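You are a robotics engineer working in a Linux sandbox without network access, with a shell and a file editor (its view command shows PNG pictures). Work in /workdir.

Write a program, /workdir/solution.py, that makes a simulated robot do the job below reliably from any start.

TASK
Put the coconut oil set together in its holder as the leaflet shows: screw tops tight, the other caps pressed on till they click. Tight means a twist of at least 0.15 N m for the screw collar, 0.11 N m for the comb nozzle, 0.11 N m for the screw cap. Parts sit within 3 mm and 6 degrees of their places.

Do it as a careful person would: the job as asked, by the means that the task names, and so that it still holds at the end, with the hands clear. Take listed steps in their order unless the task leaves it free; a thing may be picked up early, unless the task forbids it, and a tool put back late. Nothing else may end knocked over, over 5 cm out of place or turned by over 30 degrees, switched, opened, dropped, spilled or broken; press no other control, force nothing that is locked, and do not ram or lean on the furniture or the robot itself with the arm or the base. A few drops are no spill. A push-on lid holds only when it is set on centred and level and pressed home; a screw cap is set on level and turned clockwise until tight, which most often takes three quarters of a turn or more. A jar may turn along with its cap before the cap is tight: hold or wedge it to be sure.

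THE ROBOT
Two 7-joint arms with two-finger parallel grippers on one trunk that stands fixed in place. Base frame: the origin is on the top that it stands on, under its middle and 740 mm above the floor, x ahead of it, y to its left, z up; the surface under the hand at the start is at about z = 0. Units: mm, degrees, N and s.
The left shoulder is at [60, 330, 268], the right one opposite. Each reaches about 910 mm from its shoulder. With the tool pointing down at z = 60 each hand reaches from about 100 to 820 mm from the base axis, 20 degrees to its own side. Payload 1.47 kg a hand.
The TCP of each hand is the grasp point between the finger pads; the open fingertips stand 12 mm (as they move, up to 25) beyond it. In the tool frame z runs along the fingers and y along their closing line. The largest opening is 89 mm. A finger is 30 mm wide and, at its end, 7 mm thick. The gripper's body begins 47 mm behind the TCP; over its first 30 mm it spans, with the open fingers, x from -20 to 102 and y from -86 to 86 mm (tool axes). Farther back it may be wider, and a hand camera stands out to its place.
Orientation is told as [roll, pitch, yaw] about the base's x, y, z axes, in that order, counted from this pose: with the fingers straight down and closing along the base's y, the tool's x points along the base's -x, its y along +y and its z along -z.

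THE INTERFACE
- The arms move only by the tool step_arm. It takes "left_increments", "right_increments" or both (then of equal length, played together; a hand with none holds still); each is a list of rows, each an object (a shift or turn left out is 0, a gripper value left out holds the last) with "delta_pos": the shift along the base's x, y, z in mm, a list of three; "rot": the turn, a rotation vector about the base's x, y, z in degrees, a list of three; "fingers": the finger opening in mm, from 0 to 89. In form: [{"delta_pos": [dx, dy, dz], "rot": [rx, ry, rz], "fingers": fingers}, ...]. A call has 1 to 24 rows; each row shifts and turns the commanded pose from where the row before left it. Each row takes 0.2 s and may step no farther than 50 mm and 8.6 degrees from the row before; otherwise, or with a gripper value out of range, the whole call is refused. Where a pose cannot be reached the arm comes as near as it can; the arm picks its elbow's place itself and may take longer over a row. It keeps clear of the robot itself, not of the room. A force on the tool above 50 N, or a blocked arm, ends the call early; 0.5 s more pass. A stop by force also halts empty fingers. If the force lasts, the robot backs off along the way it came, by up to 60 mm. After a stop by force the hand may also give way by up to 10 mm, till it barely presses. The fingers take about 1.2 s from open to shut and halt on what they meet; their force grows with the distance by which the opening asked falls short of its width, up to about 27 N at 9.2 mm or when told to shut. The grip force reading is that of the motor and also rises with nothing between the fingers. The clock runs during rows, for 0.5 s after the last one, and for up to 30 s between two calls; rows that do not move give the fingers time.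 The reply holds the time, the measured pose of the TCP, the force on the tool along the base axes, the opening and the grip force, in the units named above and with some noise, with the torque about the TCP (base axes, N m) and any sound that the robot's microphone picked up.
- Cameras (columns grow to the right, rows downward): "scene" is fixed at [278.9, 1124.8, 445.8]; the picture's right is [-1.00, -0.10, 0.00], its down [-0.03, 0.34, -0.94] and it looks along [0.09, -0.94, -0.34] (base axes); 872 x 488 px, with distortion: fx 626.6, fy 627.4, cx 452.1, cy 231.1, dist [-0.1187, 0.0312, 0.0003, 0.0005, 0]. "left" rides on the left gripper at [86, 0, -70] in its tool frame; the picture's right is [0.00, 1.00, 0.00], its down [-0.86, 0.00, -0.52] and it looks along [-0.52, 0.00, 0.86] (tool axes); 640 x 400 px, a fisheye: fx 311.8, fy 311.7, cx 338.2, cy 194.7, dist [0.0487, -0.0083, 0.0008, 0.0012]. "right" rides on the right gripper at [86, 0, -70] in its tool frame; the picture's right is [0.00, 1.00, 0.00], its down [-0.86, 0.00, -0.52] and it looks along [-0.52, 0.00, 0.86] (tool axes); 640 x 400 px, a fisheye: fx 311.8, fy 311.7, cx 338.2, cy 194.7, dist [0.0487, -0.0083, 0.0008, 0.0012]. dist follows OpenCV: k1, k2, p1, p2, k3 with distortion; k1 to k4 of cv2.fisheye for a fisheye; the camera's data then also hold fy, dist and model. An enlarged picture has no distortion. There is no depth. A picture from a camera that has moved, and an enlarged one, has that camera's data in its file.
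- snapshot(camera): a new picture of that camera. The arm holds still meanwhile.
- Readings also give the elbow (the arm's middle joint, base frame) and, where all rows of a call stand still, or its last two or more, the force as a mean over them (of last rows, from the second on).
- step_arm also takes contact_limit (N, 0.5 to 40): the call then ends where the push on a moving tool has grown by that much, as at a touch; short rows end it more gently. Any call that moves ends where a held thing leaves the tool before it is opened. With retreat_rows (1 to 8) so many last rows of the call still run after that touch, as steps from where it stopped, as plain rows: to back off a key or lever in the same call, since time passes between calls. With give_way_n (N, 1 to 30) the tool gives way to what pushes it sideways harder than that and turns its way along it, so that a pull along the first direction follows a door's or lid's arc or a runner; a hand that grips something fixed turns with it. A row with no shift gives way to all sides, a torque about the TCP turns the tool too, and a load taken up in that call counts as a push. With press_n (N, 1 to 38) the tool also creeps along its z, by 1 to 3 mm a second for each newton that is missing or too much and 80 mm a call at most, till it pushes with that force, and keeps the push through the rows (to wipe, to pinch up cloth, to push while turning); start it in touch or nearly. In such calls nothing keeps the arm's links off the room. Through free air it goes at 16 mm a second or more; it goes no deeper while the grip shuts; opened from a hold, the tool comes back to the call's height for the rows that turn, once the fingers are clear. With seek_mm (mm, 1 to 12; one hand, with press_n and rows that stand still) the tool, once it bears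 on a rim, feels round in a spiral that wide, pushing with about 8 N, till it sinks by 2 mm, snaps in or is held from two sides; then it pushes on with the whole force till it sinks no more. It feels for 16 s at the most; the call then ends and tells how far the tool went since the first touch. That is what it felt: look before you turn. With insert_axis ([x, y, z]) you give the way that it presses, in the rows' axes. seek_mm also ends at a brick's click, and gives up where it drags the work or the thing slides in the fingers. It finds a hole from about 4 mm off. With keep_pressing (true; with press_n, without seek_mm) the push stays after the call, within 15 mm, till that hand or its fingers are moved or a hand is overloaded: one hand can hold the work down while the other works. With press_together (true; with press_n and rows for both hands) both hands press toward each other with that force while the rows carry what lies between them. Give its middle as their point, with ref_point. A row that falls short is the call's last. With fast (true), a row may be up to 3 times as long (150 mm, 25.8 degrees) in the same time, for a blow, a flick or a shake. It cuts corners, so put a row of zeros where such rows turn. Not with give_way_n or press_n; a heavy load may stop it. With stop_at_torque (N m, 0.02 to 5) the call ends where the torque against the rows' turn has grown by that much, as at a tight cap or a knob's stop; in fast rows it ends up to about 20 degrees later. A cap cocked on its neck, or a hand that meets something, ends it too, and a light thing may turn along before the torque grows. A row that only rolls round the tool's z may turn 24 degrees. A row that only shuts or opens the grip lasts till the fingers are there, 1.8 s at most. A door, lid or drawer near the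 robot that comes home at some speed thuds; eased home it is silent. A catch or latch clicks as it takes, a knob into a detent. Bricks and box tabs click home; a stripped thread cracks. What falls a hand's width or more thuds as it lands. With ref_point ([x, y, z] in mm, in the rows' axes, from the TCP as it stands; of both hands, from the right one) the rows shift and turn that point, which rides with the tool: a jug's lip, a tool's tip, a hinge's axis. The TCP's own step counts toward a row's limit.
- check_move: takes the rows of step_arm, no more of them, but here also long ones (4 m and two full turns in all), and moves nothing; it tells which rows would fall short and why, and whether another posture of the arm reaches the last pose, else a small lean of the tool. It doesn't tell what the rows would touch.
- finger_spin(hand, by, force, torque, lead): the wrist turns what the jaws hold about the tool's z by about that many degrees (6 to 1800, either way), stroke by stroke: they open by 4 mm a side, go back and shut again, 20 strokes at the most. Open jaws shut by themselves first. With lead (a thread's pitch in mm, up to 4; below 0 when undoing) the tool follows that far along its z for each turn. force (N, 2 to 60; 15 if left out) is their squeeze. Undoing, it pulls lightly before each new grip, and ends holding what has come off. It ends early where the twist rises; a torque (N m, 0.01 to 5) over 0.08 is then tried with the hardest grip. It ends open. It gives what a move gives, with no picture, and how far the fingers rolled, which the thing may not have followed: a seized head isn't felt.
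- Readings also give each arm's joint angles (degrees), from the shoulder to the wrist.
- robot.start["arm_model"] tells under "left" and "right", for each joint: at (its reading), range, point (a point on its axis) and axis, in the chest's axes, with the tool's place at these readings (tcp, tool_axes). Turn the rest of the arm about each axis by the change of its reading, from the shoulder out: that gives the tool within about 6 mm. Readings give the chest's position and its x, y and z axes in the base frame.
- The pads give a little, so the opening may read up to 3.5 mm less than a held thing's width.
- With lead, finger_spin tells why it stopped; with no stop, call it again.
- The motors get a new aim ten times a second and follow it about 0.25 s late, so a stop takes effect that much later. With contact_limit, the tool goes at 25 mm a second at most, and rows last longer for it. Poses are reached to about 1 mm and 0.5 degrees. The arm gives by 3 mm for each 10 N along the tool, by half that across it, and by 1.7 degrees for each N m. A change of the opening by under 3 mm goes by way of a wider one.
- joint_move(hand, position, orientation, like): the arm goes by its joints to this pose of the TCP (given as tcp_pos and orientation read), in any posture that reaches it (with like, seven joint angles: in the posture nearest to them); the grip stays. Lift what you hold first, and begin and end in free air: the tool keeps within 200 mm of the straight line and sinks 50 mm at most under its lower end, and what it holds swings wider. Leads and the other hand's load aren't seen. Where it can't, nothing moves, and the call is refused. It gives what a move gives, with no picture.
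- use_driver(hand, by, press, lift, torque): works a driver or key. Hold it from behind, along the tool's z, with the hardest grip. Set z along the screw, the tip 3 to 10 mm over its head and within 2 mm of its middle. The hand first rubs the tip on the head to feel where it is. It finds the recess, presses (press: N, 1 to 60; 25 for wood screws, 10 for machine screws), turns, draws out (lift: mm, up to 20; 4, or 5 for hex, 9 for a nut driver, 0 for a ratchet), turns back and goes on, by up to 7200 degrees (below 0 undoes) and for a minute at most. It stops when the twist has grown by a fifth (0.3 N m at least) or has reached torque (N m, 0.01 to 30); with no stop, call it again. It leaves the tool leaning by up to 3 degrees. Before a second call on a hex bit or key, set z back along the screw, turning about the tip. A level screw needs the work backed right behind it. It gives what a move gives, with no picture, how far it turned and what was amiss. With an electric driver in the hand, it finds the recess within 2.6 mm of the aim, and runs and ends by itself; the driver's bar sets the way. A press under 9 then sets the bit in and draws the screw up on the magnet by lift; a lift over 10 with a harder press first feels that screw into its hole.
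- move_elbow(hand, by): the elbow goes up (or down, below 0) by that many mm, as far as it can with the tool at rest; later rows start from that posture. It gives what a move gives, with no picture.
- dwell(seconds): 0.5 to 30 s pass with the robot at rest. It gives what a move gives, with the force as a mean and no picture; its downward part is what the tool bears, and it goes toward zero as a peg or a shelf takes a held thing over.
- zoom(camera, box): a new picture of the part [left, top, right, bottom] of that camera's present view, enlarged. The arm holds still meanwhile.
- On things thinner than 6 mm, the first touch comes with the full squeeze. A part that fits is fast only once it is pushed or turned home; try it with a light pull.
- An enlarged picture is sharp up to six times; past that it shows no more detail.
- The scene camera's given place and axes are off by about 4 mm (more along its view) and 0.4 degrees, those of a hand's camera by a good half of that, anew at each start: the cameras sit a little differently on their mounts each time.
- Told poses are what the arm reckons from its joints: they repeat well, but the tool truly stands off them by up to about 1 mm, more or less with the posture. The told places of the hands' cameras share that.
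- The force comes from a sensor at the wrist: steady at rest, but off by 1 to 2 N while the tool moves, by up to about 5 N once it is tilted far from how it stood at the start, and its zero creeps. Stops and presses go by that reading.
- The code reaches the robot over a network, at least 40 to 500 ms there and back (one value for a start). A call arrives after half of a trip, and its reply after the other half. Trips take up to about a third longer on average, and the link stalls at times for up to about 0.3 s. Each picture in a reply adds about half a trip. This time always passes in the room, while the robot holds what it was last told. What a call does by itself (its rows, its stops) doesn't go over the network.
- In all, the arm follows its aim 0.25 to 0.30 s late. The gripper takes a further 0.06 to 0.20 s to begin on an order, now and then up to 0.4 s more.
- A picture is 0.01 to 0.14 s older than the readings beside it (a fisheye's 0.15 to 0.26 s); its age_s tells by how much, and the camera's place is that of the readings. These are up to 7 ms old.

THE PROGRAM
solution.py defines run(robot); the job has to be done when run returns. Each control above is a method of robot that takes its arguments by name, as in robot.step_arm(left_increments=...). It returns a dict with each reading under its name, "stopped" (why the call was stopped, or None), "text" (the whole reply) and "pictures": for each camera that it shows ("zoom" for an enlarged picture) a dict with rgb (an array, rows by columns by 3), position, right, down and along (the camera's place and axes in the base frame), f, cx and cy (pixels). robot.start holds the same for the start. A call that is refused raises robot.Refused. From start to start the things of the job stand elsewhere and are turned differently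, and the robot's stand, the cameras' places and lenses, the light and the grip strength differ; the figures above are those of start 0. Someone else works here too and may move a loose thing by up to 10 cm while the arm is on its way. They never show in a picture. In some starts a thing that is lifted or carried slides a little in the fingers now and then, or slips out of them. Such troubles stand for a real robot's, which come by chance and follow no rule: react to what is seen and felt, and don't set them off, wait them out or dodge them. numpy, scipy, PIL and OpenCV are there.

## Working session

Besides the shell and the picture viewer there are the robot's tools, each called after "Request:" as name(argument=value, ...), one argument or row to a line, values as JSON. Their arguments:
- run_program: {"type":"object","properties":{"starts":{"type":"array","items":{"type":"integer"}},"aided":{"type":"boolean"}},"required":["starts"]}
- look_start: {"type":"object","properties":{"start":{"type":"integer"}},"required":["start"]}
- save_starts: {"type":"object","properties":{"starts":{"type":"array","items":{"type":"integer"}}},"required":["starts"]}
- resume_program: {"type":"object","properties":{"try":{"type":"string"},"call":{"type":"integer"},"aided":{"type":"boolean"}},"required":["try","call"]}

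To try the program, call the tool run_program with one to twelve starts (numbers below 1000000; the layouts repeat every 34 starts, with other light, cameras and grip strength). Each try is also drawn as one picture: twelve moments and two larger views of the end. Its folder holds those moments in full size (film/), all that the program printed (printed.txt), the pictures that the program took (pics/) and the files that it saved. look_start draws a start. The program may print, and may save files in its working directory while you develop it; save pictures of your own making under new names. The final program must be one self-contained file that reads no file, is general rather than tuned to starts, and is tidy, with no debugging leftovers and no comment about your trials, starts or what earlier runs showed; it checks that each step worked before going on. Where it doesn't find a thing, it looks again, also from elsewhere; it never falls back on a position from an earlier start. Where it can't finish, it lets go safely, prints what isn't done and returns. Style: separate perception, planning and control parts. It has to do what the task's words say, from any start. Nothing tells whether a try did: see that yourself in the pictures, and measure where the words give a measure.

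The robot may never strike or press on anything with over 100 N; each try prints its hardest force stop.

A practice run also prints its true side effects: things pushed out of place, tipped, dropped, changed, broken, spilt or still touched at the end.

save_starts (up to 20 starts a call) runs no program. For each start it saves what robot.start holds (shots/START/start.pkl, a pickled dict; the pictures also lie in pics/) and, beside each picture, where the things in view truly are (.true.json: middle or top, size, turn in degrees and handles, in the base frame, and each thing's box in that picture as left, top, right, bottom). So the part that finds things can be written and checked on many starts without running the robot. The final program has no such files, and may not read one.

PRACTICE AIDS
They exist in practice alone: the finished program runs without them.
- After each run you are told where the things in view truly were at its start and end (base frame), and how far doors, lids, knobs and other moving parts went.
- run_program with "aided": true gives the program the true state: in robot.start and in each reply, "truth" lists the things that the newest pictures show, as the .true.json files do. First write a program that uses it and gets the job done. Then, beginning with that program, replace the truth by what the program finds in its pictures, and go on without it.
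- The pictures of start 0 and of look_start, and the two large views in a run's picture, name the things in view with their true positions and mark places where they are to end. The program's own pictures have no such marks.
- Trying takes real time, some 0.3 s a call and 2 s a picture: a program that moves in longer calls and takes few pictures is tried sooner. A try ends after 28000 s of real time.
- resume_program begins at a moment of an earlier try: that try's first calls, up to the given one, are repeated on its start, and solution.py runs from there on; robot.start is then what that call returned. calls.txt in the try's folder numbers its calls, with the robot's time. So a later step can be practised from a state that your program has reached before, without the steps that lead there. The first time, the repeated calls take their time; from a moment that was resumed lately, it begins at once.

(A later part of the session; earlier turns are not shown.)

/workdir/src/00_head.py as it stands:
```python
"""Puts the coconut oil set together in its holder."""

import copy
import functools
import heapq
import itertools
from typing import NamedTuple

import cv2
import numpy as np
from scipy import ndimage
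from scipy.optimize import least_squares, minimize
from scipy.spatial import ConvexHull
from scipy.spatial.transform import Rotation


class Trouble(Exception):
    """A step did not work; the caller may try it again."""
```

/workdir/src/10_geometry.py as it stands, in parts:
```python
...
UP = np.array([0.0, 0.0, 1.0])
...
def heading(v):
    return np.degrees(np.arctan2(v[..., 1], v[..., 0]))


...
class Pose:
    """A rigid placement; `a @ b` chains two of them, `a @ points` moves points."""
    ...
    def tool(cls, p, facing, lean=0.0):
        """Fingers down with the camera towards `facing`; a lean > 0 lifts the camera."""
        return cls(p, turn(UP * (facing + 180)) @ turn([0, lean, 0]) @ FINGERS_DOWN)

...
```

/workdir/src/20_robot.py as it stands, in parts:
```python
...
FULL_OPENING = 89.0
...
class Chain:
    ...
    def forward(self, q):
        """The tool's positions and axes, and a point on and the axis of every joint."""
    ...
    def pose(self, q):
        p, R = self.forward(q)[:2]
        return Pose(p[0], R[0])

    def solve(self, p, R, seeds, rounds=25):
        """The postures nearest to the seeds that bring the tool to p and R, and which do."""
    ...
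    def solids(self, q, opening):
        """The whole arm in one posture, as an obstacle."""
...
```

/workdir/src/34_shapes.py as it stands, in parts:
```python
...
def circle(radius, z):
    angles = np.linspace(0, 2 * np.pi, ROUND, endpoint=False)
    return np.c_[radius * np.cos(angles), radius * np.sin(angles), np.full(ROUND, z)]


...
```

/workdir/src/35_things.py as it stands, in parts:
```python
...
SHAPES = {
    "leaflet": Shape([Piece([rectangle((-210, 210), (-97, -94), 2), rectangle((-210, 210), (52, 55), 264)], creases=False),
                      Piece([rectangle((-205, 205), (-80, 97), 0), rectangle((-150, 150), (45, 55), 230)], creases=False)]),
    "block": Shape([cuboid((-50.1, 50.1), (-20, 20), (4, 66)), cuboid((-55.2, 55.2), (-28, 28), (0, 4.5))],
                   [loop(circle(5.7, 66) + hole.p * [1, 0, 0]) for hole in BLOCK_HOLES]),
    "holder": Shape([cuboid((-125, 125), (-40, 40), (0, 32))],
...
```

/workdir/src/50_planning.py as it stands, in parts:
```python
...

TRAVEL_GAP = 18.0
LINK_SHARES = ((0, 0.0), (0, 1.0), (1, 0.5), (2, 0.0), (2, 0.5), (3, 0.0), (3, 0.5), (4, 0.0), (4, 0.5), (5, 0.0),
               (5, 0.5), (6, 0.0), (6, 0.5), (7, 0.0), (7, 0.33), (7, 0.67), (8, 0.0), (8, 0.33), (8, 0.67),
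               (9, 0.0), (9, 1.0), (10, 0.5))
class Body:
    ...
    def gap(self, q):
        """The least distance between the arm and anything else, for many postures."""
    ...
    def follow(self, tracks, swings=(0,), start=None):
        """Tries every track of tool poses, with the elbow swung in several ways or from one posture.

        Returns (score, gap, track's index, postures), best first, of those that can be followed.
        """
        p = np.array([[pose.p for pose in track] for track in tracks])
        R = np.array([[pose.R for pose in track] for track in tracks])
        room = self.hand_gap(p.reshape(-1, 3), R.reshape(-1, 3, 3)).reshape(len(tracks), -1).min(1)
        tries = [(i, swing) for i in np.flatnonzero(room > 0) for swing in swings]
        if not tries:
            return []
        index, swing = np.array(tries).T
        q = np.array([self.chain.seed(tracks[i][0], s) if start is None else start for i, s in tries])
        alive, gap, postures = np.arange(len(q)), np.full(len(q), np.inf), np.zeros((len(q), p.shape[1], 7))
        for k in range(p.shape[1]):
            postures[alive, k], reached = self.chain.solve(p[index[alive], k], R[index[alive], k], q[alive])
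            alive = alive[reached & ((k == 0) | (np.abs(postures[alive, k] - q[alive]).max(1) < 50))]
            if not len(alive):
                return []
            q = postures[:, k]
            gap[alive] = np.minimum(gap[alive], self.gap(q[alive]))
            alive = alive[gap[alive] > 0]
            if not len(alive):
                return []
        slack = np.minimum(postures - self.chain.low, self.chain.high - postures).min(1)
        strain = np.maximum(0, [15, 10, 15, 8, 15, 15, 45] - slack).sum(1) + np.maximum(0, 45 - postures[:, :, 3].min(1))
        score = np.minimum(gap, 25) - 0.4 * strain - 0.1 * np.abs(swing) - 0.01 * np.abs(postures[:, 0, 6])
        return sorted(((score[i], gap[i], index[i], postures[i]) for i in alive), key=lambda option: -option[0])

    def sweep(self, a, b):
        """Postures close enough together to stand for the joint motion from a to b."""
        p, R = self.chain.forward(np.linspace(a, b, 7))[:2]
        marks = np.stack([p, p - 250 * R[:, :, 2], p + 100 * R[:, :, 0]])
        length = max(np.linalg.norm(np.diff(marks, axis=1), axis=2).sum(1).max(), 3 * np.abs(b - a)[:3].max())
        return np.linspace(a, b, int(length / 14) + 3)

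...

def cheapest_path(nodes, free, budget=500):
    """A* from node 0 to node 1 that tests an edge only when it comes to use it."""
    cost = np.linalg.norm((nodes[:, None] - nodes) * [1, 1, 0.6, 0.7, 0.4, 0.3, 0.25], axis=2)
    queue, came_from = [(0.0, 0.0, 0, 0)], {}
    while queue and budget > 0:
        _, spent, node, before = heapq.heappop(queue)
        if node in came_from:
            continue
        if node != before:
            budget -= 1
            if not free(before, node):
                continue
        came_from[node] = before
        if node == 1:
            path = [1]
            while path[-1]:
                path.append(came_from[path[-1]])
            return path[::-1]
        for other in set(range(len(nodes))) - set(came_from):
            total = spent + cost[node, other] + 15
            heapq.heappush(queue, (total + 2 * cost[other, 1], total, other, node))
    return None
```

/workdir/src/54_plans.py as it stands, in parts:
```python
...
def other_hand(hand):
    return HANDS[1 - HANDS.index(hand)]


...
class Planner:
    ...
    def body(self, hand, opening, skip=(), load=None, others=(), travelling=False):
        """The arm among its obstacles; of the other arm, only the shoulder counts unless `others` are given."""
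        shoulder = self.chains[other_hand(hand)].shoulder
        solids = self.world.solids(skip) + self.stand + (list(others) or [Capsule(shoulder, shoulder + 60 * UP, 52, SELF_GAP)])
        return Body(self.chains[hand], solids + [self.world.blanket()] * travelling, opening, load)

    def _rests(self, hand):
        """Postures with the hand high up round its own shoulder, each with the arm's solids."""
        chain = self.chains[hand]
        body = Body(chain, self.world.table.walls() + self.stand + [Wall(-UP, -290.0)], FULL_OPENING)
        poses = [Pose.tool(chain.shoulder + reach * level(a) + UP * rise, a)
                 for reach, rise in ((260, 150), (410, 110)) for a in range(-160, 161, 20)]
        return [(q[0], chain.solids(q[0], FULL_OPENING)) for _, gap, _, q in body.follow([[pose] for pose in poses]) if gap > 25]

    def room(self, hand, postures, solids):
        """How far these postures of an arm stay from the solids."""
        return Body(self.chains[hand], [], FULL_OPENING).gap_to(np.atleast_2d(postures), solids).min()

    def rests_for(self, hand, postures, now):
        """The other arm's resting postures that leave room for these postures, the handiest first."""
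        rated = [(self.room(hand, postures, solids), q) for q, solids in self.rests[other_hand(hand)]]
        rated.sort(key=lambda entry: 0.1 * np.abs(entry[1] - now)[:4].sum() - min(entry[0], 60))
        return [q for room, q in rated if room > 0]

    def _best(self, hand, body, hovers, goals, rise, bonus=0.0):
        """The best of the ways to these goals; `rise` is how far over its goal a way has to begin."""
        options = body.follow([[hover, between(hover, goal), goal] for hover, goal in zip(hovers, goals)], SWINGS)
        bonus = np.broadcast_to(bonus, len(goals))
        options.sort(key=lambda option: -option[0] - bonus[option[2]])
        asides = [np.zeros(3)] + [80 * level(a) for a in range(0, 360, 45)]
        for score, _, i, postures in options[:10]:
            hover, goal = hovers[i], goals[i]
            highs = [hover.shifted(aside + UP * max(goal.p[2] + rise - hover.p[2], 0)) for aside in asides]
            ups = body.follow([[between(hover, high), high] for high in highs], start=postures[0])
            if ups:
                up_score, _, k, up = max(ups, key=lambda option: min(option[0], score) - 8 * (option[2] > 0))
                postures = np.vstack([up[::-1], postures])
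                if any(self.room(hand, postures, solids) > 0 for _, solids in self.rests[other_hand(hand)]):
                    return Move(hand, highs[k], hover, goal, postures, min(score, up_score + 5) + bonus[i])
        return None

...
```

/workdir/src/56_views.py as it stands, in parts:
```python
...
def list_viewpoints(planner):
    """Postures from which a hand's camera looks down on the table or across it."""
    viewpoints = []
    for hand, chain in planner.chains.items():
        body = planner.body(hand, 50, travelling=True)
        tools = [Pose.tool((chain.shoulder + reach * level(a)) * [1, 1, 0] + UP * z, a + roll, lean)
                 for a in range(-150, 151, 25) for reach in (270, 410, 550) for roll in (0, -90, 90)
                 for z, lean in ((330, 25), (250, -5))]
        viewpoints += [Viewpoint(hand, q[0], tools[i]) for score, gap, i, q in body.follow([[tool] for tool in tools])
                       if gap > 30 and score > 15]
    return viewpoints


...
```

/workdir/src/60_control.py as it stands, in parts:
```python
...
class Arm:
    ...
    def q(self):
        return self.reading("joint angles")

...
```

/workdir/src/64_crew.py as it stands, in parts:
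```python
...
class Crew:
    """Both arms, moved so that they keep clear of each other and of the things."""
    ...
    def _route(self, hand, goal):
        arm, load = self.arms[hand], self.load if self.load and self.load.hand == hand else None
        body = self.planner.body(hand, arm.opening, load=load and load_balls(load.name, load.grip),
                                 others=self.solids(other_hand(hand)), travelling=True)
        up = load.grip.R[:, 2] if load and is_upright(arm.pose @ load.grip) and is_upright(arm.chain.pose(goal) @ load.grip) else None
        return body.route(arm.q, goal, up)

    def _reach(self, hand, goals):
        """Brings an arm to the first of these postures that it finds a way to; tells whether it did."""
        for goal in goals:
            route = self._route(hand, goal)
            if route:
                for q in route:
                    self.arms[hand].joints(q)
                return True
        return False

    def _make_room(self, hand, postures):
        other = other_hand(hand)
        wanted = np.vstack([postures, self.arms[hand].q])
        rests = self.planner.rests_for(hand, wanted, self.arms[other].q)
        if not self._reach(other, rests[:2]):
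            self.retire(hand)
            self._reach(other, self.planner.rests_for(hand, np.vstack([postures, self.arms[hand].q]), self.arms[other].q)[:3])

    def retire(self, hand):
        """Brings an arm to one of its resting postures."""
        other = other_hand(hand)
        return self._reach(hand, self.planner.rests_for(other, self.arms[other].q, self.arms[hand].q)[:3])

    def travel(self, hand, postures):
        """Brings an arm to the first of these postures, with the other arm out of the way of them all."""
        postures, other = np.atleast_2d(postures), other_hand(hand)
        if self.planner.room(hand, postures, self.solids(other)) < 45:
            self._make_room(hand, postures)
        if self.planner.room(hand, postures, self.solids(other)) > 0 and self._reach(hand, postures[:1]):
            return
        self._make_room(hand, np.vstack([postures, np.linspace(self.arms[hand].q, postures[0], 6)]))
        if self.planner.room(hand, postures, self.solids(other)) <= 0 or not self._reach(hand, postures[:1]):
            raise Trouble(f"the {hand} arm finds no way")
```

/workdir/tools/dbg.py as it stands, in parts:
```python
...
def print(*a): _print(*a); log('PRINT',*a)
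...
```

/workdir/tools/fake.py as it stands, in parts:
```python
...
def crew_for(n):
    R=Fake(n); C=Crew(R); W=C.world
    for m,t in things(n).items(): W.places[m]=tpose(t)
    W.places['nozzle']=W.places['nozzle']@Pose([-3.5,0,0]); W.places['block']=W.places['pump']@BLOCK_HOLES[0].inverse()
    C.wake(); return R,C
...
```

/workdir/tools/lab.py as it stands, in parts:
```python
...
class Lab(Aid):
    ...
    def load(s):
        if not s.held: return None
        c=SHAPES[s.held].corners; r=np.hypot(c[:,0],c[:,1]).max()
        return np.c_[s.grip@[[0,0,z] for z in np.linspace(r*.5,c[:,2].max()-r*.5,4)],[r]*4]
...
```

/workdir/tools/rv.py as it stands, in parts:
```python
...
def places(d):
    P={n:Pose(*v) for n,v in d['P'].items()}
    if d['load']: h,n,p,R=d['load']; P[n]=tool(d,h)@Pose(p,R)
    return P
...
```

```bash
cd /workdir && cat tools/fake.py tools/feas.py tools/both.sh tools/dev.py tools/build.py tools/dbg.py tools/exp.py tools/rv.py
```

```text
from chk1 import *
class Fake:
    class Refused(Exception): pass
    def __init__(s,n):
        s.start=start(n); s.st=dict(s.start); chest=Pose(s.st["chest position"],np.transpose(s.st["chest axes"])); s.ch={h:Chain(s.st['arm_model'][h],chest) for h in HANDS}; s.moves=0
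    def set(s,h,q):
        s.st=dict(s.st); p,o=s.ch[h].pose(q).reading(); s.st.update({h+'_joint angles':list(q),h+'_tcp_pos':p,h+'_orientation':o,'stopped':None}); return s.st
    def joint_move(s,hand,position,orientation,like): s.moves+=1; return s.set(hand,like)
    def step_arm(s,**k):
        for h in HANDS:
            for r in k.get(h+'_increments',[]):
                q=np.array(s.st[h+'_joint angles']); P=s.ch[h].pose(q)
                q=s.ch[h].solve(P.p+r.get('delta_pos',0),turn(r.get('rot',(0,0,0)))@P.R,q)[0][0]; s.set(h,q)
                if 'fingers' in r: s.st[h+'_opening']=r['fingers']
        return s.st
def crew_for(n):
    R=Fake(n); C=Crew(R); W=C.world
    for m,t in things(n).items(): W.places[m]=tpose(t)
    W.places['nozzle']=W.places['nozzle']@Pose([-3.5,0,0]); W.places['block']=W.places['pump']@BLOCK_HOLES[0].inverse()
    C.wake(); return R,C
if __name__=='__main__':
  for s in map(int,sys.argv[1:]):
    t0=time.time(); R,C=crew_for(s); W,P=C.world,C.planner; out=[]
    def go(m,tag):
        t=time.time(); k=R.moves
        try: C.travel(m.hand,m.postures); r=''
        except Trouble as e: r='!!'; C.link.state=R.set(m.hand,m.postures[0])
        t=time.time()-t
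        if r or t>3 or R.moves-k>6: out.append(f'{tag}{m.hand[0]}{r}:{R.moves-k}/{t:.0f}s')
    for n in PARTS:
        for k in range(3):
            if n not in W.places: break
            L=P.leg(n)
            if not L: out.append(n+' NOLEG'); break
            h=L.pick.hand; C.arms[h].fingers(PARTS[n].width+14); go(L.pick,n+'-pick-'); grip=L.pick.goal.inverse()@W.places.pop(n); C.load=Load(h,n,grip); C.arms[h].fingers(PARTS[n].width)
            m=P.fit(h,n,grip) if L.spot is None else P.set_down(h,n,grip,L.spot)
            if not m: out.append(n+' NOFIT'); C.load=None; break
            go(m,n+'-put-'); C.load=None; W.places[n]=m.goal@grip
            if L.spot is None: break
        W.places[n]=W.seat(n)
    print(s,*out,f'moves {R.moves} {time.time()-t0:.0f}s',flush=True)
from chk1 import *
def setup(s):
    st=start(s); chest=Pose(st["chest position"],np.transpose(st["chest axes"])); chains={h:Chain(st['arm_model'][h],chest) for h in HANDS}
    views=[View(Picture(d),table_tint(d['rgb'])) for d in st['pictures'].values()]
    W=World(Table(views))
    T=things(s)
    for n,t in T.items(): W.places[n]=tpose(t)
    W.places['nozzle']=W.places['nozzle']@Pose([-3.5,0,0]); W.places['block']=W.places['pump']@BLOCK_HOLES[0].inverse()
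    return W,Planner(W,chains)
if __name__=='__main__':
  for s in map(int,sys.argv[1:]) if len(sys.argv)>1 else LAYOUTS:
    t0=time.time(); W,P=setup(s); out=[]
    for n in PARTS:
        o=''
        for k in range(3):
            if n not in W.places: o=n+'?'; break
            L=P.leg(n)
            if not L: o+=f'[{n} FAIL]'; break
            l=round(L.pick.goal.lean); o+=f"{L.pick.hand[0]}{L.score:.0f}"+(f'@{l}' if l else '')
            if L.spot is None: break
            o+='>'; W.places[n]=Pose(L.spot)
        out.append(o); W.places[n]=W.seat(n)
    print(s,*out,f'{time.time()-t0:.0f}s',flush=True)
#!/bin/bash
# runs a tool on all layouts in two processes
export OMP_NUM_THREADS=1 OPENBLAS_NUM_THREADS=1
cd /workdir
python3 "$@" 0 1 2 3 5 6 7 8 9 10 11 12 13 14 15 16 > /tmp/f1.txt 2>&1 &
python3 "$@" 17 18 19 20 21 22 23 24 25 26 27 28 29 30 31 32 33 > /tmp/f2.txt 2>&1
wait; cat /tmp/f1.txt /tmp/f2.txt
import sys,glob,pickle,json,time
sys.path.insert(0,'/workdir/tools')
from montage import montage
for _f in sorted(glob.glob('/workdir/src/*.py')): exec(compile(open(_f).read(),_f,'exec'),globals())
np.set_printoptions(precision=2,suppress=True,linewidth=160)
def start(s): return pickle.load(open(f'/workdir/shots/{s}/start.pkl','rb'))
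def truth(s):
    T={}
    for c in ('scene','left','right'):
        for t in json.load(open(f'/workdir/shots/{s}/pics/000_{c}.true.json'))['things']: T[t['name']]=t
    return T
LAYOUTS=[s for s in range(34) if s!=4]
import sys,glob,os
def source(): return ''.join(open(f).read() for f in sorted(glob.glob('/workdir/src/*.py')))
if __name__=='__main__':
    s=source()
    for f in sys.argv[1:]: s+='\n\n'+open(f).read()
    open('/workdir/solution.py','w').write(s); compile(s,'solution.py','exec'); print(len(s.splitlines()),'lines')
# ---------------------------------------------------------------- development harness
import pickle as _pk, time as _time, sys as _sys, traceback as _tb, resource as _res
np.set_printoptions(precision=1,suppress=True,linewidth=220)
_log=open('log.txt','w',buffering=1); _print=print
def log(*a): _print(*a,file=_log)
def print(*a): _print(*a); log('PRINT',*a)
_NAMES={'marble bottle holder':'holder','brown square bottle':'brown','white square bottle':'white','blue square bottle':'blue','pump':'pump','screw collar':'collar','pump button':'button','pump hood':'hood','comb nozzle':'nozzle','tip cap':'tip','roller ball insert':'roller','screw cap':'cap','leaflet':'leaflet'}
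class _D: n=0; pics=0; truth={}; world=None; crew=None; data=open('data.pkl','wb'); t0=_time.time()
def _stack(skip=2):
    f=_sys._getframe(skip); out=[]
    while f and f.f_code.co_name!='run' and len(out)<9:
        if not f.f_code.co_name.startswith(('<','_w')) and f.f_code.co_name not in('call','play'): out.append(f.f_code.co_name)
        f=f.f_back
    return '<'.join(out[:3])
def _truth(tr):
    if isinstance(tr,dict): tr=tr.get('things',tr)
    for t in tr:
        if t['name'] in _NAMES:
            n=_NAMES[t['name']]; o=_D.truth.get(n)
            if o and np.linalg.norm(np.subtract(o['centre'],t['centre']))>4 and not(_D.crew and _D.crew.load and _D.crew.load.name==n): log('   TRUTH moved',n,np.array(o['centre']),'->',np.array(t['centre']),t['foot_top_z'],t['yaw'])
            _D.truth[n]=t
def _tp(n):
    t=_D.truth.get(n)
    if not t: return None
    P=Pose.upright([*t['centre'][:2],t['foot_top_z'][0]],t['yaw'])
    return P@Pose([-3.5,0,0]) if n=='nozzle' else P
_call=Link.call
def _wcall(self,name,**k):
    if _D.n==0 and 'truth' in self.robot.start: _truth(self.robot.start['truth'])
    try: r=_call(self,name,**k)
    except Trouble as t: log('REFUSED',name,t,k if name!='step_arm' else ''); raise
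    _D.n+=1
    h=k.get('hand') or k.get('camera') or ('left' if 'left_increments' in k else 'right' if 'right_increments' in k else '')
    s=f"{_D.n} {r.get('time',0):.0f}s {name[:5]} {h[:1]} {_stack()}"
    if name in('step_arm','joint_move'):
        s+=f" p{np.array(r[h+'_tcp_pos'])} o{np.array(r[h+'_orientation'])} F{np.array(r.get(h+'_mean force',r[h+'_ft_force']))} Mz {r[h+'_wrist_torque'][2]:.2f} w {r[h+'_opening']}"
        if name=='joint_move': s+=f" dq {np.abs(np.array(r[h+'_joint angles'])-k['like']).max():.0f}"
        c=_D.crew
        if c and c.load and c.load.hand==h and PARTS[c.load.name].onto in c.world.places:
            m=(c.arms[h].pose@c.load.grip).p-c.world.seat(c.load.name).p
            if np.abs(m).max()<40: s+=f' miss{m}'
    if r.get('heard'): s+=f" HEARD {r['heard']}"
    if r.get('stopped'): s+=' STOP '+r['stopped'][:150]
    if 'truth' in r: _truth(r['truth'])
    for c,d in r.get('pictures',{}).items():
        _D.pics+=1; s+=f' pic{_D.pics}'
        d={k2:v for k2,v in d.items() if k2!='rgb'}; d.update(n=_D.n,tag=_stack(),cam=h,png=cv2.imencode('.png',r['pictures'][c]['rgb'][...,:3],[cv2.IMWRITE_PNG_COMPRESSION,1])[1],state={k2:v for k2,v in self.state.items() if k2 not in('pictures','text','truth','arm_model')},T=dict(_D.truth))
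        c=_D.crew
        if c: d.update(P={n:(v.p,v.R) for n,v in c.world.places.items()},mounts={h2:(e.mount.p,e.mount.R) for h2,e in c.eyes.items()},tints={h2:e.tint for h2,e in c.eyes.items()},load=c.load and (c.load.hand,c.load.name,c.load.grip.p,c.load.grip.R))
        _pk.dump(d,_D.data); _D.data.flush()
    log(s); return r
Link.call=_wcall
_cinit=Crew.__init__
def _wcinit(self,robot): _cinit(self,robot); _D.crew=self
Crew.__init__=_wcinit
def _name(shape): return next((n for n,v in SHAPES.items() if v is shape),'fingers')
def _err(n,pose,axes):
    t=_tp(n)
    if not t: return ''
    return f' true{(pose.p-t.p)@axes}'+(f' {wrap(pose.yaw-t.yaw,YAW_PERIODS.get(n,360)):.1f}' if n in YAW_PERIODS or n in('nozzle','leaflet') else '')
_find=Fitter.find
def _wfind(self,pose,*a,**k):
    f=_find(self,pose,*a,**k); n=_name(self.shape); st=_stack()
    if 'identify' not in st: log(f'   fit {n} {st} sup {f.support:.2f}/{f.count} d{(f.pose.p-pose.p)@self.axes} r{turn_vector(f.pose.R@pose.R.T)@self.axes}'+_err(n,f.pose,self.axes))
    return f
Fitter.find=_wfind
_bears=CloseUp.bears_out
def _wbears(self,n,fit,covers):
    r=_bears(self,n,fit,covers); log(f'   bears {n} {_stack()} {r} sup {fit.support:.2f}/{fit.count} col {self.colour_share(n,fit.pose,covers):.2f} tilt {fit.pose.tilt:.0f} at{fit.pose.p}'+_err(n,fit.pose,np.eye(3))); return r
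CloseUp.bears_out=_wbears
_cand=Survey.candidates
def _wcand(self,n,*a,**k):
    r=_cand(self,n,*a,**k); t=_tp(n if n!='block' else 'pump')
    log(f'   cand {n}',*[f'{s:.2f}'+(f'({np.linalg.norm((P.p-t.p)[:2]):.0f})' if t else str(P.p[:2].round())) for s,P in r]); return r
Survey.candidates=_wcand
def _wrap_run(run):
    def wrapped(robot):
        try: run(robot)
        except Exception: log(_tb.format_exc()); _print(_tb.format_exc()[-600:])
        log('END calls',_D.n,'pics',_D.pics,'cpu',round(_time.process_time()),'real',round(_time.time()-_D.t0),'MB',_res.getrusage(0).ru_maxrss//1024)
    return wrapped
if 'run' in globals(): run=_wrap_run(run)
def run(robot):
    crew=Crew(robot); scout=Scout(crew); scout.find_leaflet(crew.first_views); crew.wake()
    names=[n for n in TEMPLATES if n not in('leaflet','pump')]; names.insert(2,'pump')
    S=scout.search(names,crew.first_views)
    W=crew.world
    print('views',len(S.views),'missing',[n for n in names if n not in W.places],'off',{n:_err(n,P,np.eye(3)) for n,P in W.places.items() if _tp(n) and (np.linalg.norm(P.p-_tp(n).p)>5 or (n in YAW_PERIODS or n=='nozzle') and abs(wrap(P.yaw-_tp(n).yaw,YAW_PERIODS.get(n,180)))>(4 if n!='nozzle' else 12))})
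run=_wrap_run(run)
"""rv.py RUN pic[:name,name] ... -> view/a.png ; names are drawn at the believed place, NAME! at the true one"""
from side import *
import os
def pics(run):
    f=open(glob.glob(f'/workdir/runs/{run}*/data.pkl')[0] if '_' not in run else f'/workdir/runs/{run}/data.pkl','rb'); out=[None]
    while True:
        try: out.append(pickle.load(f))
        except Exception: return out
def tp(d,n):
    t=d['T'][n]; P=Pose.upright([*t['centre'][:2],t['foot_top_z'][0]],t['yaw']); return P@Pose([-3.5,0,0]) if n=='nozzle' else P
def closeup(d):
    d['rgb']=cv2.imdecode(d['png'],1); h=d['cam']
    if h=='scene': return CloseUp(Picture(d),None,Pose(),50)
    if h+'_opening' not in d['state']: return CloseUp(Picture(d),d['tints'][h],Picture(d).pose@Pose(*d['mounts'][h]).inverse(),50)
    T=tool(d,h); return CloseUp(Picture(d,T@Pose(*d['mounts'][h])),d['tints'][h],T,d['state'][h+'_opening'])
def places(d):
    P={n:Pose(*v) for n,v in d['P'].items()}
    if d['load']: h,n,p,R=d['load']; P[n]=tool(d,h)@Pose(p,R)
    return P
if __name__=='__main__':
    ims=[];labs=[]; scale=float(os.environ.get('S',.6))
    for a in sys.argv[1:]:
        if '_' in a: D=pics(a); continue
        k,names=(a.split(':')+[''])[:2]; d=D[int(k)]; v=closeup(d); P=places(d)
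        ims.append(draw(v.picture,[(SHAPES[n.strip('!')],tp(d,n[:-1]) if n[-1]=='!' else P[n]) for n in names.split(',') if n],v.hand,count=150)); labs.append(a)
    cv2.imwrite('/workdir/view/a.png',montage(ims,min(len(ims),int(os.environ.get('C',3))),scale,labs))
```

```bash
cd /workdir && cat tools/lab.py
```

```text
GR={'collar':(27,3),'button':(16,3),'tip':(13,3),'cap':(23,8),'nozzle':(27,4),'blue':(28,36),'white':(36,55),'brown':(42,48),'pump':(12,64),'roller':(15,8),'hood':(26,12)}
_log=open('log.txt','w',buffering=1); _print=print
def print(*a): _print(*a,file=_log)
import traceback
np.set_printoptions(precision=2,suppress=True,linewidth=200)
class Lab(Aid):
    def __init__(s,robot,file=None):
        s.link=Link(robot); s.out=[]; s.times={}; call=s.link.call; s.n=0; s.tag=''
        def timed(name,**k):
            t=time.time(); r=call(name,**k); s.times.setdefault(name,[]).append(time.time()-t); s.n+=1
            for c,d in r.get('pictures',{}).items(): s.keep(d,f'{len(s.out)} {s.tag}')
            return r
        s.link.call=timed
        if file:
            m=pickle.load(open(file,'rb')); now=s.link.state; s.link.state=m['start']; s.n=m['n']
        s.first=s.link.state
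        s.arms={h:Arm(s.link,h) for h in HANDS}; s.T=true_things(s.link.state['truth']); s.eyes={h:Eye(s.link,s.arms[h]) for h in HANDS}
        s.P={n:Pose.upright([*t['centre'][:2],t['foot_top_z'][0]],t['yaw']) for n,t in s.T.items()}
        s.P['nozzle']=s.P['nozzle']@Pose([-3.5,0,0])
        s.h='left' if s.P['holder'].p[1]>0 else 'right'; s.a=s.arms[s.h]; s.e=s.eyes[s.h]; s.held=None; s.grip=None
        if file:
            s.link.state=now; [setattr(x,'aim',x.pose) for x in s.arms.values()]; s.e.mount=Pose(*m['mount']); s.P={n:Pose(*v) for n,v in m['P'].items()}; s.T=m['T']; s.held=m['held']; s.grip=m['grip'] and Pose(*m['grip'])
    def mark(s,name):
        print('== mark',name,'call',s.n)
        pickle.dump(dict(start=s.first,n=s.n,mount=(s.e.mount.p,s.e.mount.R),P={n:(v.p,v.R) for n,v in s.P.items()},T=s.T,held=s.held,grip=s.grip and (s.grip.p,s.grip.R)),open(f'mark_{name}.pkl','wb'))
    def keep(s,d,tag):
        d=Aid.keep(s,d,tag); d['mount']=s.e.mount.p,s.e.mount.R
        d['P']={n:(v.p,v.R) for n,v in s.P.items()}; d['held']=s.held; d['grip']=s.grip and (s.grip.p,s.grip.R); return d
    def end(s):
        s.save(); print({k:(len(v),round(np.mean(v),2)) for k,v in s.times.items()})
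    def setpose(s,n,P):
        s.P[n]=P; t=s.T[n]; t['centre']=list(P.p); t['yaw']=P.yaw; t['foot_top_z']=[P.p[2],P.p[2]+t['size'][2]]
        if n=='pump' and 'block' not in s.T: pass
    def begin(s):
        o='left' if s.h=='right' else 'right'
        s.goto(o,Pose.tool([200,-330 if o=='right' else 330,420],0))
        s.tag='fingers'; f=s.e.calibrate(); print('cal',f.support,(s.e.told.inverse()@s.e.mount).p,turn_vector((s.e.told.inverse()@s.e.mount).R))
    def say(s,r,what='',ref=None):
        h=s.h; extra={k:r[k] for k in r if not k.startswith(('left_','right_','chest','stopped','left joints','right joints')) and k not in('text','pictures','truth','time')}
        print(f'  {s.n} {what}:','p' if ref is None else 'miss',s.a.pose.p if ref is None else s.miss(ref),'o',r[h+'_orientation'],'F',r.get(h+'_mean force',r[h+'_ft_force']),'M',r[h+'_wrist_torque'],'w',r[h+'_opening'],r[h+'_grip_force'],extra or '',(r['stopped'] or '')[11:90])
    def pick(s,n,yaws=None,g=None):
        w,tz=GR[n]; tz=tz if g is None else g; a=s.a; P=s.P[n]; z=tz+fingertip(w); top=SHAPES[n].corners[:,2].max()
        yaws=yaws if yaws is not None else [P.yaw+k*90 for k in range(4)] if n in POCKETS else [P.yaw,P.yaw+180] if n=='nozzle' else range(0,360,15)
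        up=top-tz+22
        tr=[[Pose.tool(P.p+UP*(z+dz),y) for dz in (up,up/2,0)] for y in yaws]
        o=s.body(s.h,w+14,skip=[n]).follow(tr,(0,-30,30,-60,60)); T=tr[o[0][2]]
        a.fingers(w+14); s.travel(s.h,o[0][3][0]); s.tag=n+' hover'
        pic=s.e.look(Cylinder(P,w*.6+6,-3 if n!='pump' else 55,top+3).outline())
        cov=s.e.covers()+([(Shape([cuboid((-30,30),(-30,30),(0,58))]),P)] if n=='pump' else [])
        f=Fitter(SHAPES[n],[(pic,cov)],T[0].R).find(P,[4,4,0,0,0,0],.7,[4,4,0,0,0,2*(n in POCKETS)]); print(n,'hover',(f.pose.p-P.p)@T[0].R,round(f.support,2))
        s.P[n]=f.pose; G=T[2].turned(UP*wrap(f.pose.yaw-P.yaw),T[2].p).shifted(f.pose.p-P.p)
        a.line(G.shifted(UP*up*.7)); a.line(G,15,contact_limit=8); r=a.fingers(0); s.say(r,'grip')
        s.grip=a.pose.inverse()@f.pose; s.held=n; s.grip.p[1]=0
        a.line(G.shifted(UP*(70 if n=='pump' else 45)))
    def load(s):
        if not s.held: return None
        c=SHAPES[s.held].corners; r=np.hypot(c[:,0],c[:,1]).max()
        return np.c_[s.grip@[[0,0,z] for z in np.linspace(r*.5,c[:,2].max()-r*.5,4)],[r]*4]
    def carry(s,target,hover,yaws=None,extra=0):
        """target: pose of the held part's foot"""
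        n=s.held; yaws=yaws if yaws is not None else [target.yaw+k*90 for k in range(4)] if n in POCKETS else range(0,360,15)
        tr=[[(Pose.upright(target.p+UP*dz,y)@s.grip.inverse()) for dz in (hover,hover/2,0)] for y in yaws]
        skip=[n,'pump'] if n in('collar','button','hood') else [n]
        o=s.body(s.h,skip=skip+s.near(target)).follow(tr,(0,-30,30,-60,60))
        s.travel(s.h,o[0][3][0],s.load(),[n]); return o[0][2]
    def near(s,P): return [m for m,v in s.P.items() if np.linalg.norm((v.p-P.p)[:2])<8 and m!='holder']
    def aim(s,onto,spot,covers=(),shape=None,zslack=1.):
        n=s.held; a=s.a; s.tag=n+' aim'; H=a.pose@s.grip; sh=SHAPES[n]; r=np.abs(sh.corners[:,:2]).max()+5
        pts=np.vstack([H@sh.corners,Cylinder(Pose(spot),r+4,-15,3).outline()])
        pic=s.e.look(np.vstack([pts+4,pts-4]))
        f=Fitter(sh,[(pic,s.e.covers())],a.pose.R).find(H,[3,1,0,0,0,0],.6,[3,1,1,1,2,1*(n in POCKETS)])
        d=a.pose.inverse()@f.pose; print(n,'in hand',d.p-s.grip.p,turn_vector(d.R@s.grip.R.T),round(f.support,2),f.count); s.grip=d
        P=s.P[onto]; g=Fitter(shape or SHAPES[onto],[(pic,s.e.covers()+[(sh,f.pose)]+list(covers))],a.pose.R).find(P,[3,3,0,0,0,0],.6,[3,3,zslack,0,0,1*(onto in POCKETS or onto=='holder')])
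        print(onto,'target',(g.pose.p-P.p)@a.pose.R,round(wrap(g.pose.yaw-P.yaw),2),round(g.support,2),g.count); s.P[onto]=g.pose
        return g.pose
    def miss(s,target): return (s.a.pose@s.grip).p-target.p
    def release(s,up=60):
        n=s.held; s.setpose(n,Pose.upright((s.a.pose@s.grip).p,(s.a.pose@s.grip).yaw)); s.a.fingers(GR[n][0]+12); s.held=None; s.a.line(s.a.aim.shifted(UP*up))
    def check(s,n,P,covers=(),span=3):
        s.tag=n+' check'; sh=SHAPES[n]; c=P@sh.corners; pic=s.e.look(np.vstack([c+9,c-9-UP*10]))
        f=Fitter(sh,[(pic,s.e.covers()+list(covers))],s.a.pose.R).find(P,[span,span,0,0,0,0],.6,[3,3,3,2,2,0]); print(n,'check',f.pose.p,(f.pose.p-P.p)@s.a.pose.R,turn_vector(f.pose.R@P.R.T),round(f.support,2)); return f.pose
    def down(s,tgt,depth,lim=3,side=(0,0)):
        a=s.a; G=Pose(tgt.p+[*side,0],turn(UP*(a.pose@s.grip).yaw))@s.grip.inverse()
        a.line(G.shifted(UP*4),12); print(' miss',s.miss(tgt))
        r=a.play(a.rows_to(G.shifted(-UP*depth),2),contact_limit=lim); s.say(r,'down',tgt); return r
    def presses(s,tgt,forces,**k):
        for f in forces:
            r=s.a.play([{}]*3,press_n=f,**k); s.say(r,f'press {f}',tgt)
    def push(s,tgt,forces):
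        a=s.a; P=a.pose
        for f in forces:
            r=a.bear(Pose([*P.p[:2],a.pose.p[2]],P.R),f); s.say(r,f'push {f}',tgt)
        r=a.bear(Pose([*P.p[:2],a.pose.p[2]],P.R),0,6); s.say(r,f'relax',tgt)
    def screw(s,tgt,goal,most=288):
        a=s.a; w=GR[s.held][0]; M=lambda r:r[s.h+'_wrist_torque'][2]; sg=np.sign(a.chain.forward(a.q)[3][0,6,2]); total=0
        r=a.bear(a.pose,4); s.say(r,'bear',tgt)
        for stroke in range(6):
            n=int(min(sg*a.q[6]+150,most)/12); y0=sg*a.q[6]
            r=a.play([{'rot':[0,0,-24],'delta_pos':[0,0,-.2]}]*(n//2)+[{'rot':[0,0,-12],'delta_pos':[0,0,-.1]}]*(n%2),stop_at_torque=.08); total+=y0-sg*a.q[6]; s.say(r,f'stroke {total:.0f}',tgt)
            if r['stopped']: break
            a.bear(a.pose,0); a.fingers(w+10); back=most if most==180 else 150-sg*a.q[6]; k=int(np.ceil(back/24)); a.play([{'rot':[0,0,back/k]}]*k); r=a.fingers(0); s.say(r,'regrip',tgt)
        for k in range(10):
            r=a.play([{'rot':[0,0,-5]}]); s.say(r,'tighten',tgt)
            if M(r)>goal: break
        r=a.play([{'rot':[0,0,2]}]); s.say(r,'ease',tgt)
```

```bash
cd /workdir && python3 - <<'E'
import re
p='src/50_planning.py'; s=open(p).read()
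s=s.replace("""        score = np.minimum(gap, 25) - 0.4 * strain""","""        strain += 0.5 * np.maximum(0, postures[:, :, 0].max(1) - INWARD_LIMIT)
        score = np.minimum(gap, 25) - 0.4 * strain""")
s=s.replace("""TRAVEL_GAP = 18.0
""","""TRAVEL_GAP = 18.0
INWARD_LIMIT = 70.0
""")
s=s.replace("budget=500","budget=250")
open(p,'w').write(s)
p='src/54_plans.py'; s=open(p).read()
s=s.replace("""        return [(q[0], chain.solids(q[0], FULL_OPENING)) for _, gap, _, q in body.follow([[pose] for pose in poses]) if gap > 25]""","""        return [(q[0], chain.solids(q[0], FULL_OPENING)) for _, gap, _, q in body.follow([[pose] for pose in poses])
                if gap > 25 and q[0, 0] < INWARD_LIMIT]""")
open(p,'w').write(s)
p='src/56_views.py'; s=open(p).read()
s=s.replace("if gap > 30 and score > 15]","if gap > 30 and score > 15 and q[0, 0] < INWARD_LIMIT + 10]")
open(p,'w').write(s)
E
cat tools/chk1.py | head -12; timeout 570 tools/both.sh tools/fake.py || cat /tmp/f1.txt /tmp/f2.txt
```

```text
from bundle import *
import json
from PIL import Image
def startpic(run,c):
    d=json.load(open(f'runs/{run}/pics/000_{c}.json')); d['rgb']=np.array(Image.open(f'runs/{run}/pics/000_{c}.png')); return d
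NAMES={'marble bottle holder':'holder','brown square bottle':'brown','white square bottle':'white','blue square bottle':'blue','pump':'pump','screw collar':'collar','pump button':'button','pump hood':'hood','comb nozzle':'nozzle','tip cap':'tip','roller ball insert':'roller','screw cap':'cap','leaflet':'leaflet'}
def calib(s,h):
    st=start(s); T=Pose.from_reading(st[h+'_tcp_pos'],st[h+'_orientation']); pic=Picture(st['pictures'][h]); pic=at(pic,T.inverse()@pic.pose); w=st[h+'_opening']
    f=Fitter(finger_shape(w),[(pic,[(knuckle_shape(w),Pose())])]).find(Pose(),[5,5,5,0,0,0],1,[3,3,3,.25,.25,.25])
    return f
def things(s): return {NAMES[k]:v for k,v in truth(s).items()}
def tpose(t): return Pose.upright([*t['centre'][:2],t['foot_top_z'][0]],t['yaw'])
0 button-pick-l!!:2/51s button-put-l!!:0/88s hood-pick-l:4/8s moves 32 156s
1 brown-pick-l!!:2/61s roller-put-r:5/5s hood-pick-l!!:2/59s moves 49 138s
2 moves 36 12s
3 collar-pick-l:3/9s button-put-r:3/18s moves 42 42s
5 moves 46 17s
6 moves 52 16s
7 blue-put-l!!:2/59s collar-pick-r:6/19s moves 48 96s
8 moves 35 15s
17 hood-put-r!!:1/15s hood-put-r!!:1/18s moves 43 46s
18 white-pick-r!!:2/49s white-put-r!!:0/70s moves 33 131s
19 nozzle-pick-r:4/35s nozzle-put-r:3/31s moves 49 80s
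20 moves 33 12s
21 blue-put-r!!:1/23s blue-pick-l!!:2/12s blue-put-l!!:1/11s collar-put-l:3/7s moves 42 66s
```

```bash
cd /workdir && pkill -f fake.py; cat > tools/rt.py <<'E'
from fake import *
import traceback
_r=Crew._route
def r(self,hand,goal):
    t=time.time(); o=_r(self,hand,goal)
    if not o or time.time()-t>2:
        a=self.arms[hand]; b=self.arms[other_hand(hand)]
        print('route',hand,a.q.round(),'->',np.round(goal),'p',a.pose.p.round(),a.chain.pose(goal).p.round(),'other',b.q.round(),b.pose.p.round(),'load',self.load and self.load.name,o and len(o),f'{time.time()-t:.0f}s',flush=True)
        if not o: pickle.dump((hand,a.q,goal,b.q,a.opening,{n:(v.p,v.R) for n,v in self.world.places.items()}),open(f'/tmp/rt{sys.argv[1]}.pkl','wb')); sys.exit()
    return o
Crew._route=r
exec(open('tools/fake.py').read().split("if __name__=='__main__':")[1].replace('\n  ','\n'))
E
export OMP_NUM_THREADS=1; (for s in 0 1 7; do python3 tools/rt.py $s; done) & (for s in 17 18 21; do python3 tools/rt.py $s; done); wait
```

```text
route left [ -5. -35.  -0. 152.  -0.  64.   7.] -> [ 58.   2.  30. 129.  -1.  50.  -9.] p [350. 353. 209.] [  82. -117.  150.] other [ 60. -12.   0. 106.  -0.  87.  -0.] [265.  25. 378.] load None None 9s
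route right [ 74.  16.  27. 109.  -6.  73.   7.] -> [-142.   -9.  -70.  131.  -24.   62.  -48.] p [-13. 125. 162.] [-248.  -71.  162.] other [-120.  -13.   -0.  106.   -0.   87.    0.] [-145.  685.  378.] load hood None 8s
route right [ 38. -46.  -0. 160.  -0.  66.   8.] -> [-120.  -12.    0.  106.    0.   87.   -0.] p [ 255. -180.  194.] [-145. -685.  378.] other [ -0. -13.  -0. 106.  -0.  87.  -0.] [470. 330. 378.] load None None 6s
route right [-61. -27.  29. 120.  13.  84. 144.] -> [ 67. -15.  -1. 137.  13.  67.  48.] p [ 392. -470.  340.] [158.   2. 197.] other [  29.   11.   13.   86.   -3.   84. -138.] [464. -13. 340.] load None 2 3s
route right [ 40. -12.   0. 105.  -0.  87.  -0.] -> [-120.  -12.    0.  105.   -0.   87.   -0.] p [374. -66. 378.] [-145. -685.  378.] other [-24. -33.  -0. 155.  -0.  59.   6.] [326. 451. 183.] load blue None 6s
route right [-24. -44.  -1. 157.   3.  82.  13.] -> [ 61.   3.  30. 118.  -2.  59. -90.] p [ 241. -400.  197.] [ 54. 146. 201.] other [ 60. -12.  -0. 105.  -0.  87.  -0.] [265. -25. 378.] load None None 8s
route right [ 78.   4.   2. 118.   8.  71.  29.] -> [-163.   19.  -66.  114.    3.   61.  -80.] p [101.  91. 186.] [-254.   43.  186.] other [ 40. -12.   0. 105.  -0.  87.  -0.] [374.  66. 378.] load blue None 11s
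```

```bash
cd /workdir && python3 - <<'E'
p='src/50_planning.py'; s=open(p).read()
i=s.index("    def sweep(self, a, b):")
s=s[:i]+'''

class Router:
    """Finds a way between two postures by growing a tree from each; `up` (tool frame) is to stay upright."""

    def __init__(self, body, start, goal, up=None):
        self.body, self.chain, self.up = body, body.chain, up
        self.ends = np.array([start, goal], float)
        self.end_gaps = body.gap(self.ends) - 2
        self.need = TRAVEL_GAP

    @staticmethod
    def _apart(a, b):
        return np.linalg.norm((a - b) * [1, 1, 0.6, 0.7, 0.4, 0.3, 0.25], axis=-1)

    def _sweep(self, a, b):
        """Postures close enough together to stand for the joint motion from a to b."""
        p, R = self.chain.forward(np.linspace(a, b, 7))[:2]
        marks = np.stack([p, p - 250 * R[:, :, 2], p + 100 * R[:, :, 0]])
        length = max(np.linalg.norm(np.diff(marks, axis=1), axis=2).sum(1).max(), 3 * np.abs(b - a)[:3].max())
        return np.linspace(a, b, int(length / 14) + 3)

    def _allowed(self, q):
        need = np.minimum((self.end_gaps + 0.1 * self._apart(q[:, None], self.ends)).min(1), self.need)
        upright = self.up is None or (self.chain.forward(q)[1] @ self.up)[:, 2] > 0.9
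        return (self.body.gap(q) >= need) & upright

    def _advance(self, starts, goals):
        """How far the arm gets from each start towards its goal: the posture, and the share of the way."""
        sweeps = [self._sweep(a, b) for a, b in zip(starts, goals)]
        allowed = np.split(self._allowed(np.vstack(sweeps)), np.cumsum([len(sweep) for sweep in sweeps]))
        steps = [len(ok) - 1 if ok.all() else max(np.argmin(ok) - 2, 0) for ok in allowed[:-1]]
        return [(sweep[k], k / (len(sweep) - 1)) for sweep, k in zip(sweeps, steps)]

    def _detours(self, count=900):
        """Free postures round the straight way, at first near it and then ever farther off."""
        chance, wide = np.random.default_rng(0), np.linspace(0.1, 1.2, count)[:, None]
        shares = np.clip(chance.uniform(-0.2, 1.2, count), 0, 1)
        seeds = self.ends[0] + np.outer(shares, self.ends[1] - self.ends[0])
        seeds += wide * chance.uniform(-1, 1, (count, 7)) * [50, 40, 50, 50, 0, 0, 140]
        p, R = self.chain.forward(seeds)[:2]
        p[:, 2] = np.maximum(p[:, 2], 170) + chance.uniform(0, 120, count)
        leans = np.interp(shares, [0, 1], [self.chain.pose(q).lean for q in self.ends])
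        R = np.array([Pose.tool(UP, facing, lean).R for facing, lean in zip(heading(np.cross(R[:, :, 1], -UP)), leans)])
        q, reached = self.chain.solve(p, R, seeds, 12)
        return q[reached][self._allowed(q[reached])]

    def _grow(self, tree, goals):
        """Adds branches, each a path from the root, towards the goals; returns them with the shares of the way."""
        tips = np.array([branch[-1] for branch in tree])
        stems = [tree[np.argmin(self._apart(tips, goal))] for goal in goals]
        grown = [(stem + [q], share) for stem, (q, share) in zip(stems, self._advance([stem[-1] for stem in stems], goals))]
        tree += [branch for branch, share in grown if share > 0]
        return grown

    def _shortened(self, path):
        if len(path) < 2:
            return []
        shares = [share for _, share in self._advance([path[0]] * len(path[1:]), path[1:])]
        farthest = 1 + max((k for k, share in enumerate(shares) if share == 1), default=0)
        return [path[farthest]] + self._shortened(path[farthest:])

    def route(self):
        """The postures to pass through, or None."""
        if self._advance(self.ends[:1], self.ends[1:])[0][1] == 1:
            return list(self.ends[1:])
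        trees, detours = [[[end]] for end in self.ends], self._detours()
        for k, first in enumerate(range(0, len(detours), 8)):
            self.need = max(TRAVEL_GAP - 0.4 * k, 6.0)
            grown = [branch for branch, _ in self._grow(trees[k % 2], detours[first:first + 8])]
            joined = self._grow(trees[1 - k % 2], [branch[-1] for branch in grown])
            paths = [one + other[-2::-1] for one, (other, share) in zip(grown, joined) if share == 1]
            if paths:
                path = min(paths, key=lambda path: self._apart(np.array(path[1:]), np.array(path[:-1])).sum())
                return self._shortened(path[::-1] if k % 2 else path)
        return None
'''
s=s.replace("key=lambda option: -option[0])\n\n\n\nclass Router","key=lambda option: -option[0])\n\n\nclass Router")
open(p,'w').write(s)
p='src/00_head.py'; s=open(p).read(); s=s.replace("import heapq\n",""); open(p,'w').write(s)
p='src/64_crew.py'; s=open(p).read()
s=s.replace("return body.route(arm.q, goal, up)","return Router(body, arm.q, goal, up).route()")
i=s.index("    def _make_room")
s=s[:i]+'''    def retire(self, hand):
        """Brings an arm to one of its resting postures."""
        other = other_hand(hand)
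        return self._reach(hand, self.planner.rests_for(other, self.arms[other].q[None], self.arms[hand].q)[:3])

    def travel(self, hand, postures):
        """Brings an arm to the first of these postures, with the other arm out of the way of them all."""
        postures, other = np.atleast_2d(postures), other_hand(hand)
        for stuck in (False, True):
            if stuck:
                self.retire(hand)
            way = np.vstack([postures, np.linspace(self.arms[hand].q, postures[0], 8)])
            if stuck or self.planner.room(hand, way, self.solids(other)) < 35:
                self._reach(other, self.planner.rests_for(hand, postures, self.arms[other].q, way)[:3])
            if self.planner.room(hand, postures, self.solids(other)) > 0 and self._reach(hand, postures[:1]):
                return
        raise Trouble(f"the {hand} arm finds no way")
'''
s=s.replace("""        for goal in goals:
            route = self._route(hand, goal)
""","""        for goal in goals:
            if np.abs(goal - self.arms[hand].q).max() < 1:
                return True
            route = self._route(hand, goal)
""")
open(p,'w').write(s)
p='src/54_plans.py'; s=open(p).read()
a=s.index("    def rests_for"); b=s.index("    def _best")
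s=s[:a]+'''    def rests_for(self, hand, postures, now, way=None):
        """The other arm's resting postures that leave room for these postures, and best for the way there too."""
        way = postures if way is None else way
        rated = [(0.1 * np.abs(q - now)[:4].sum() - min(self.room(hand, way, solids), 60), q)
                 for q, solids in self.rests[other_hand(hand)] if self.room(hand, postures, solids) > 0]
        return [q for _, q in sorted(rated, key=lambda entry: entry[0])]

'''+s[b:]
open(p,'w').write(s)
E
export OMP_NUM_THREADS=1; (for s in 0 1 7; do python3 tools/rt.py $s; done) & (for s in 17 18 21; do python3 tools/rt.py $s; done); wait
```

```text
route right [ 40. -12.   0. 106.  -0.  87.  -0.] -> [-140.  -12.    0.  106.   -0.   87.   -0.] p [374. -67. 378.] [-254. -594.  378.] other [ -5. -35.  -0. 152.  -0.  64.   7.] [350. 353. 209.] load None None 4s
route right [ 38. -46.  -0. 160.  -0.  66.   8.] -> [-120.  -12.    0.  106.    0.   87.   -0.] p [ 255. -180.  194.] [-145. -685.  378.] other [ -0. -13.  -0. 106.  -0.  87.  -0.] [470. 330. 378.] load None None 3s
route right [ 74.  16.  27. 109.  -6.  73.   7.] -> [-142.   -9.  -70.  131.  -24.   62.  -48.] p [-13. 125. 162.] [-248.  -71.  162.] other [-120.  -13.   -0.  106.   -0.   87.    0.] [-145.  685.  378.] load hood 4 6s
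route right [ 40. -12.   0. 105.  -0.  87.  -0.] -> [-120.  -12.    0.  105.   -0.   87.   -0.] p [374. -66. 378.] [-145. -685.  378.] other [-24. -33.  -0. 155.  -0.  59.   6.] [326. 451. 183.] load blue None 3s
route right [-159.  -15.  -60.  137.  -17.   52.   18.] -> [50. 44.  0. 62. -0. 74.  7.] p [-246.  -70.  159.] [489. 180. 180.] other [-120.  -13.   -0.  106.   -0.   87.    0.] [-145.  685.  378.] load hood None 6s
route left [ 20. -38.  -0. 119.  -0. 100.  -0.] -> [-120.  -12.   -0.  105.   -0.   87.   -0.] p [304. 241. 418.] [-145.  685.  378.] other [-24. -44.  -1. 157.   3.  82.  13.] [ 241. -400.  197.] load None None 2s
route left [ 71.  15.   0. 102.   0.  63.  28.] -> [-120.  -12.    0.  105.   -0.   87.   -0.] p [ 241. -183.  201.] [-145.  685.  378.] other [ 20. -12.  -0. 106.  -0.  87.  -0.] [ 445. -190.  378.] load None None 4s
```

```bash
cd /workdir && cat > tools/plan.py <<'E'
from fake import *
ims=[]
for s in map(int,sys.argv[1:]):
    R,C=crew_for(s); W=C.world; im=np.full((520,520,3),255,np.uint8); f=lambda p:(int(260-p[1]/4),int(300-p[0]/4))
    c=W.table.cells; cv2.polylines(im,[np.array([f(c[0,0]),f(c[0,-1]),f(c[-1,-1]),f(c[-1,0])])],True,(0,0,0))
    for n,P in W.places.items():
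        cv2.fillConvexPoly(im,cv2.convexHull(np.array([f(p) for p in P@SHAPES[n].corners])),(200,160,100)); cv2.putText(im,n[:3],f(P.p),0,.35,(0,0,200))
    for p,r in (((0,10),52),((60,330),49),((60,-330),49),((-80,10),38)): cv2.circle(im,f(p),r//4,(0,0,0),-1)
    cv2.putText(im,str(s),(5,20),0,.7,(0,0,0)); ims.append(im)
cv2.imwrite('view/a.png',np.vstack([np.hstack(ims[i:i+3]) for i in range(0,len(ims),3)]))
E
rm -f view/a.png; python3 tools/plan.py 0 1 17 18 21 15
```

```text
(no output)
```

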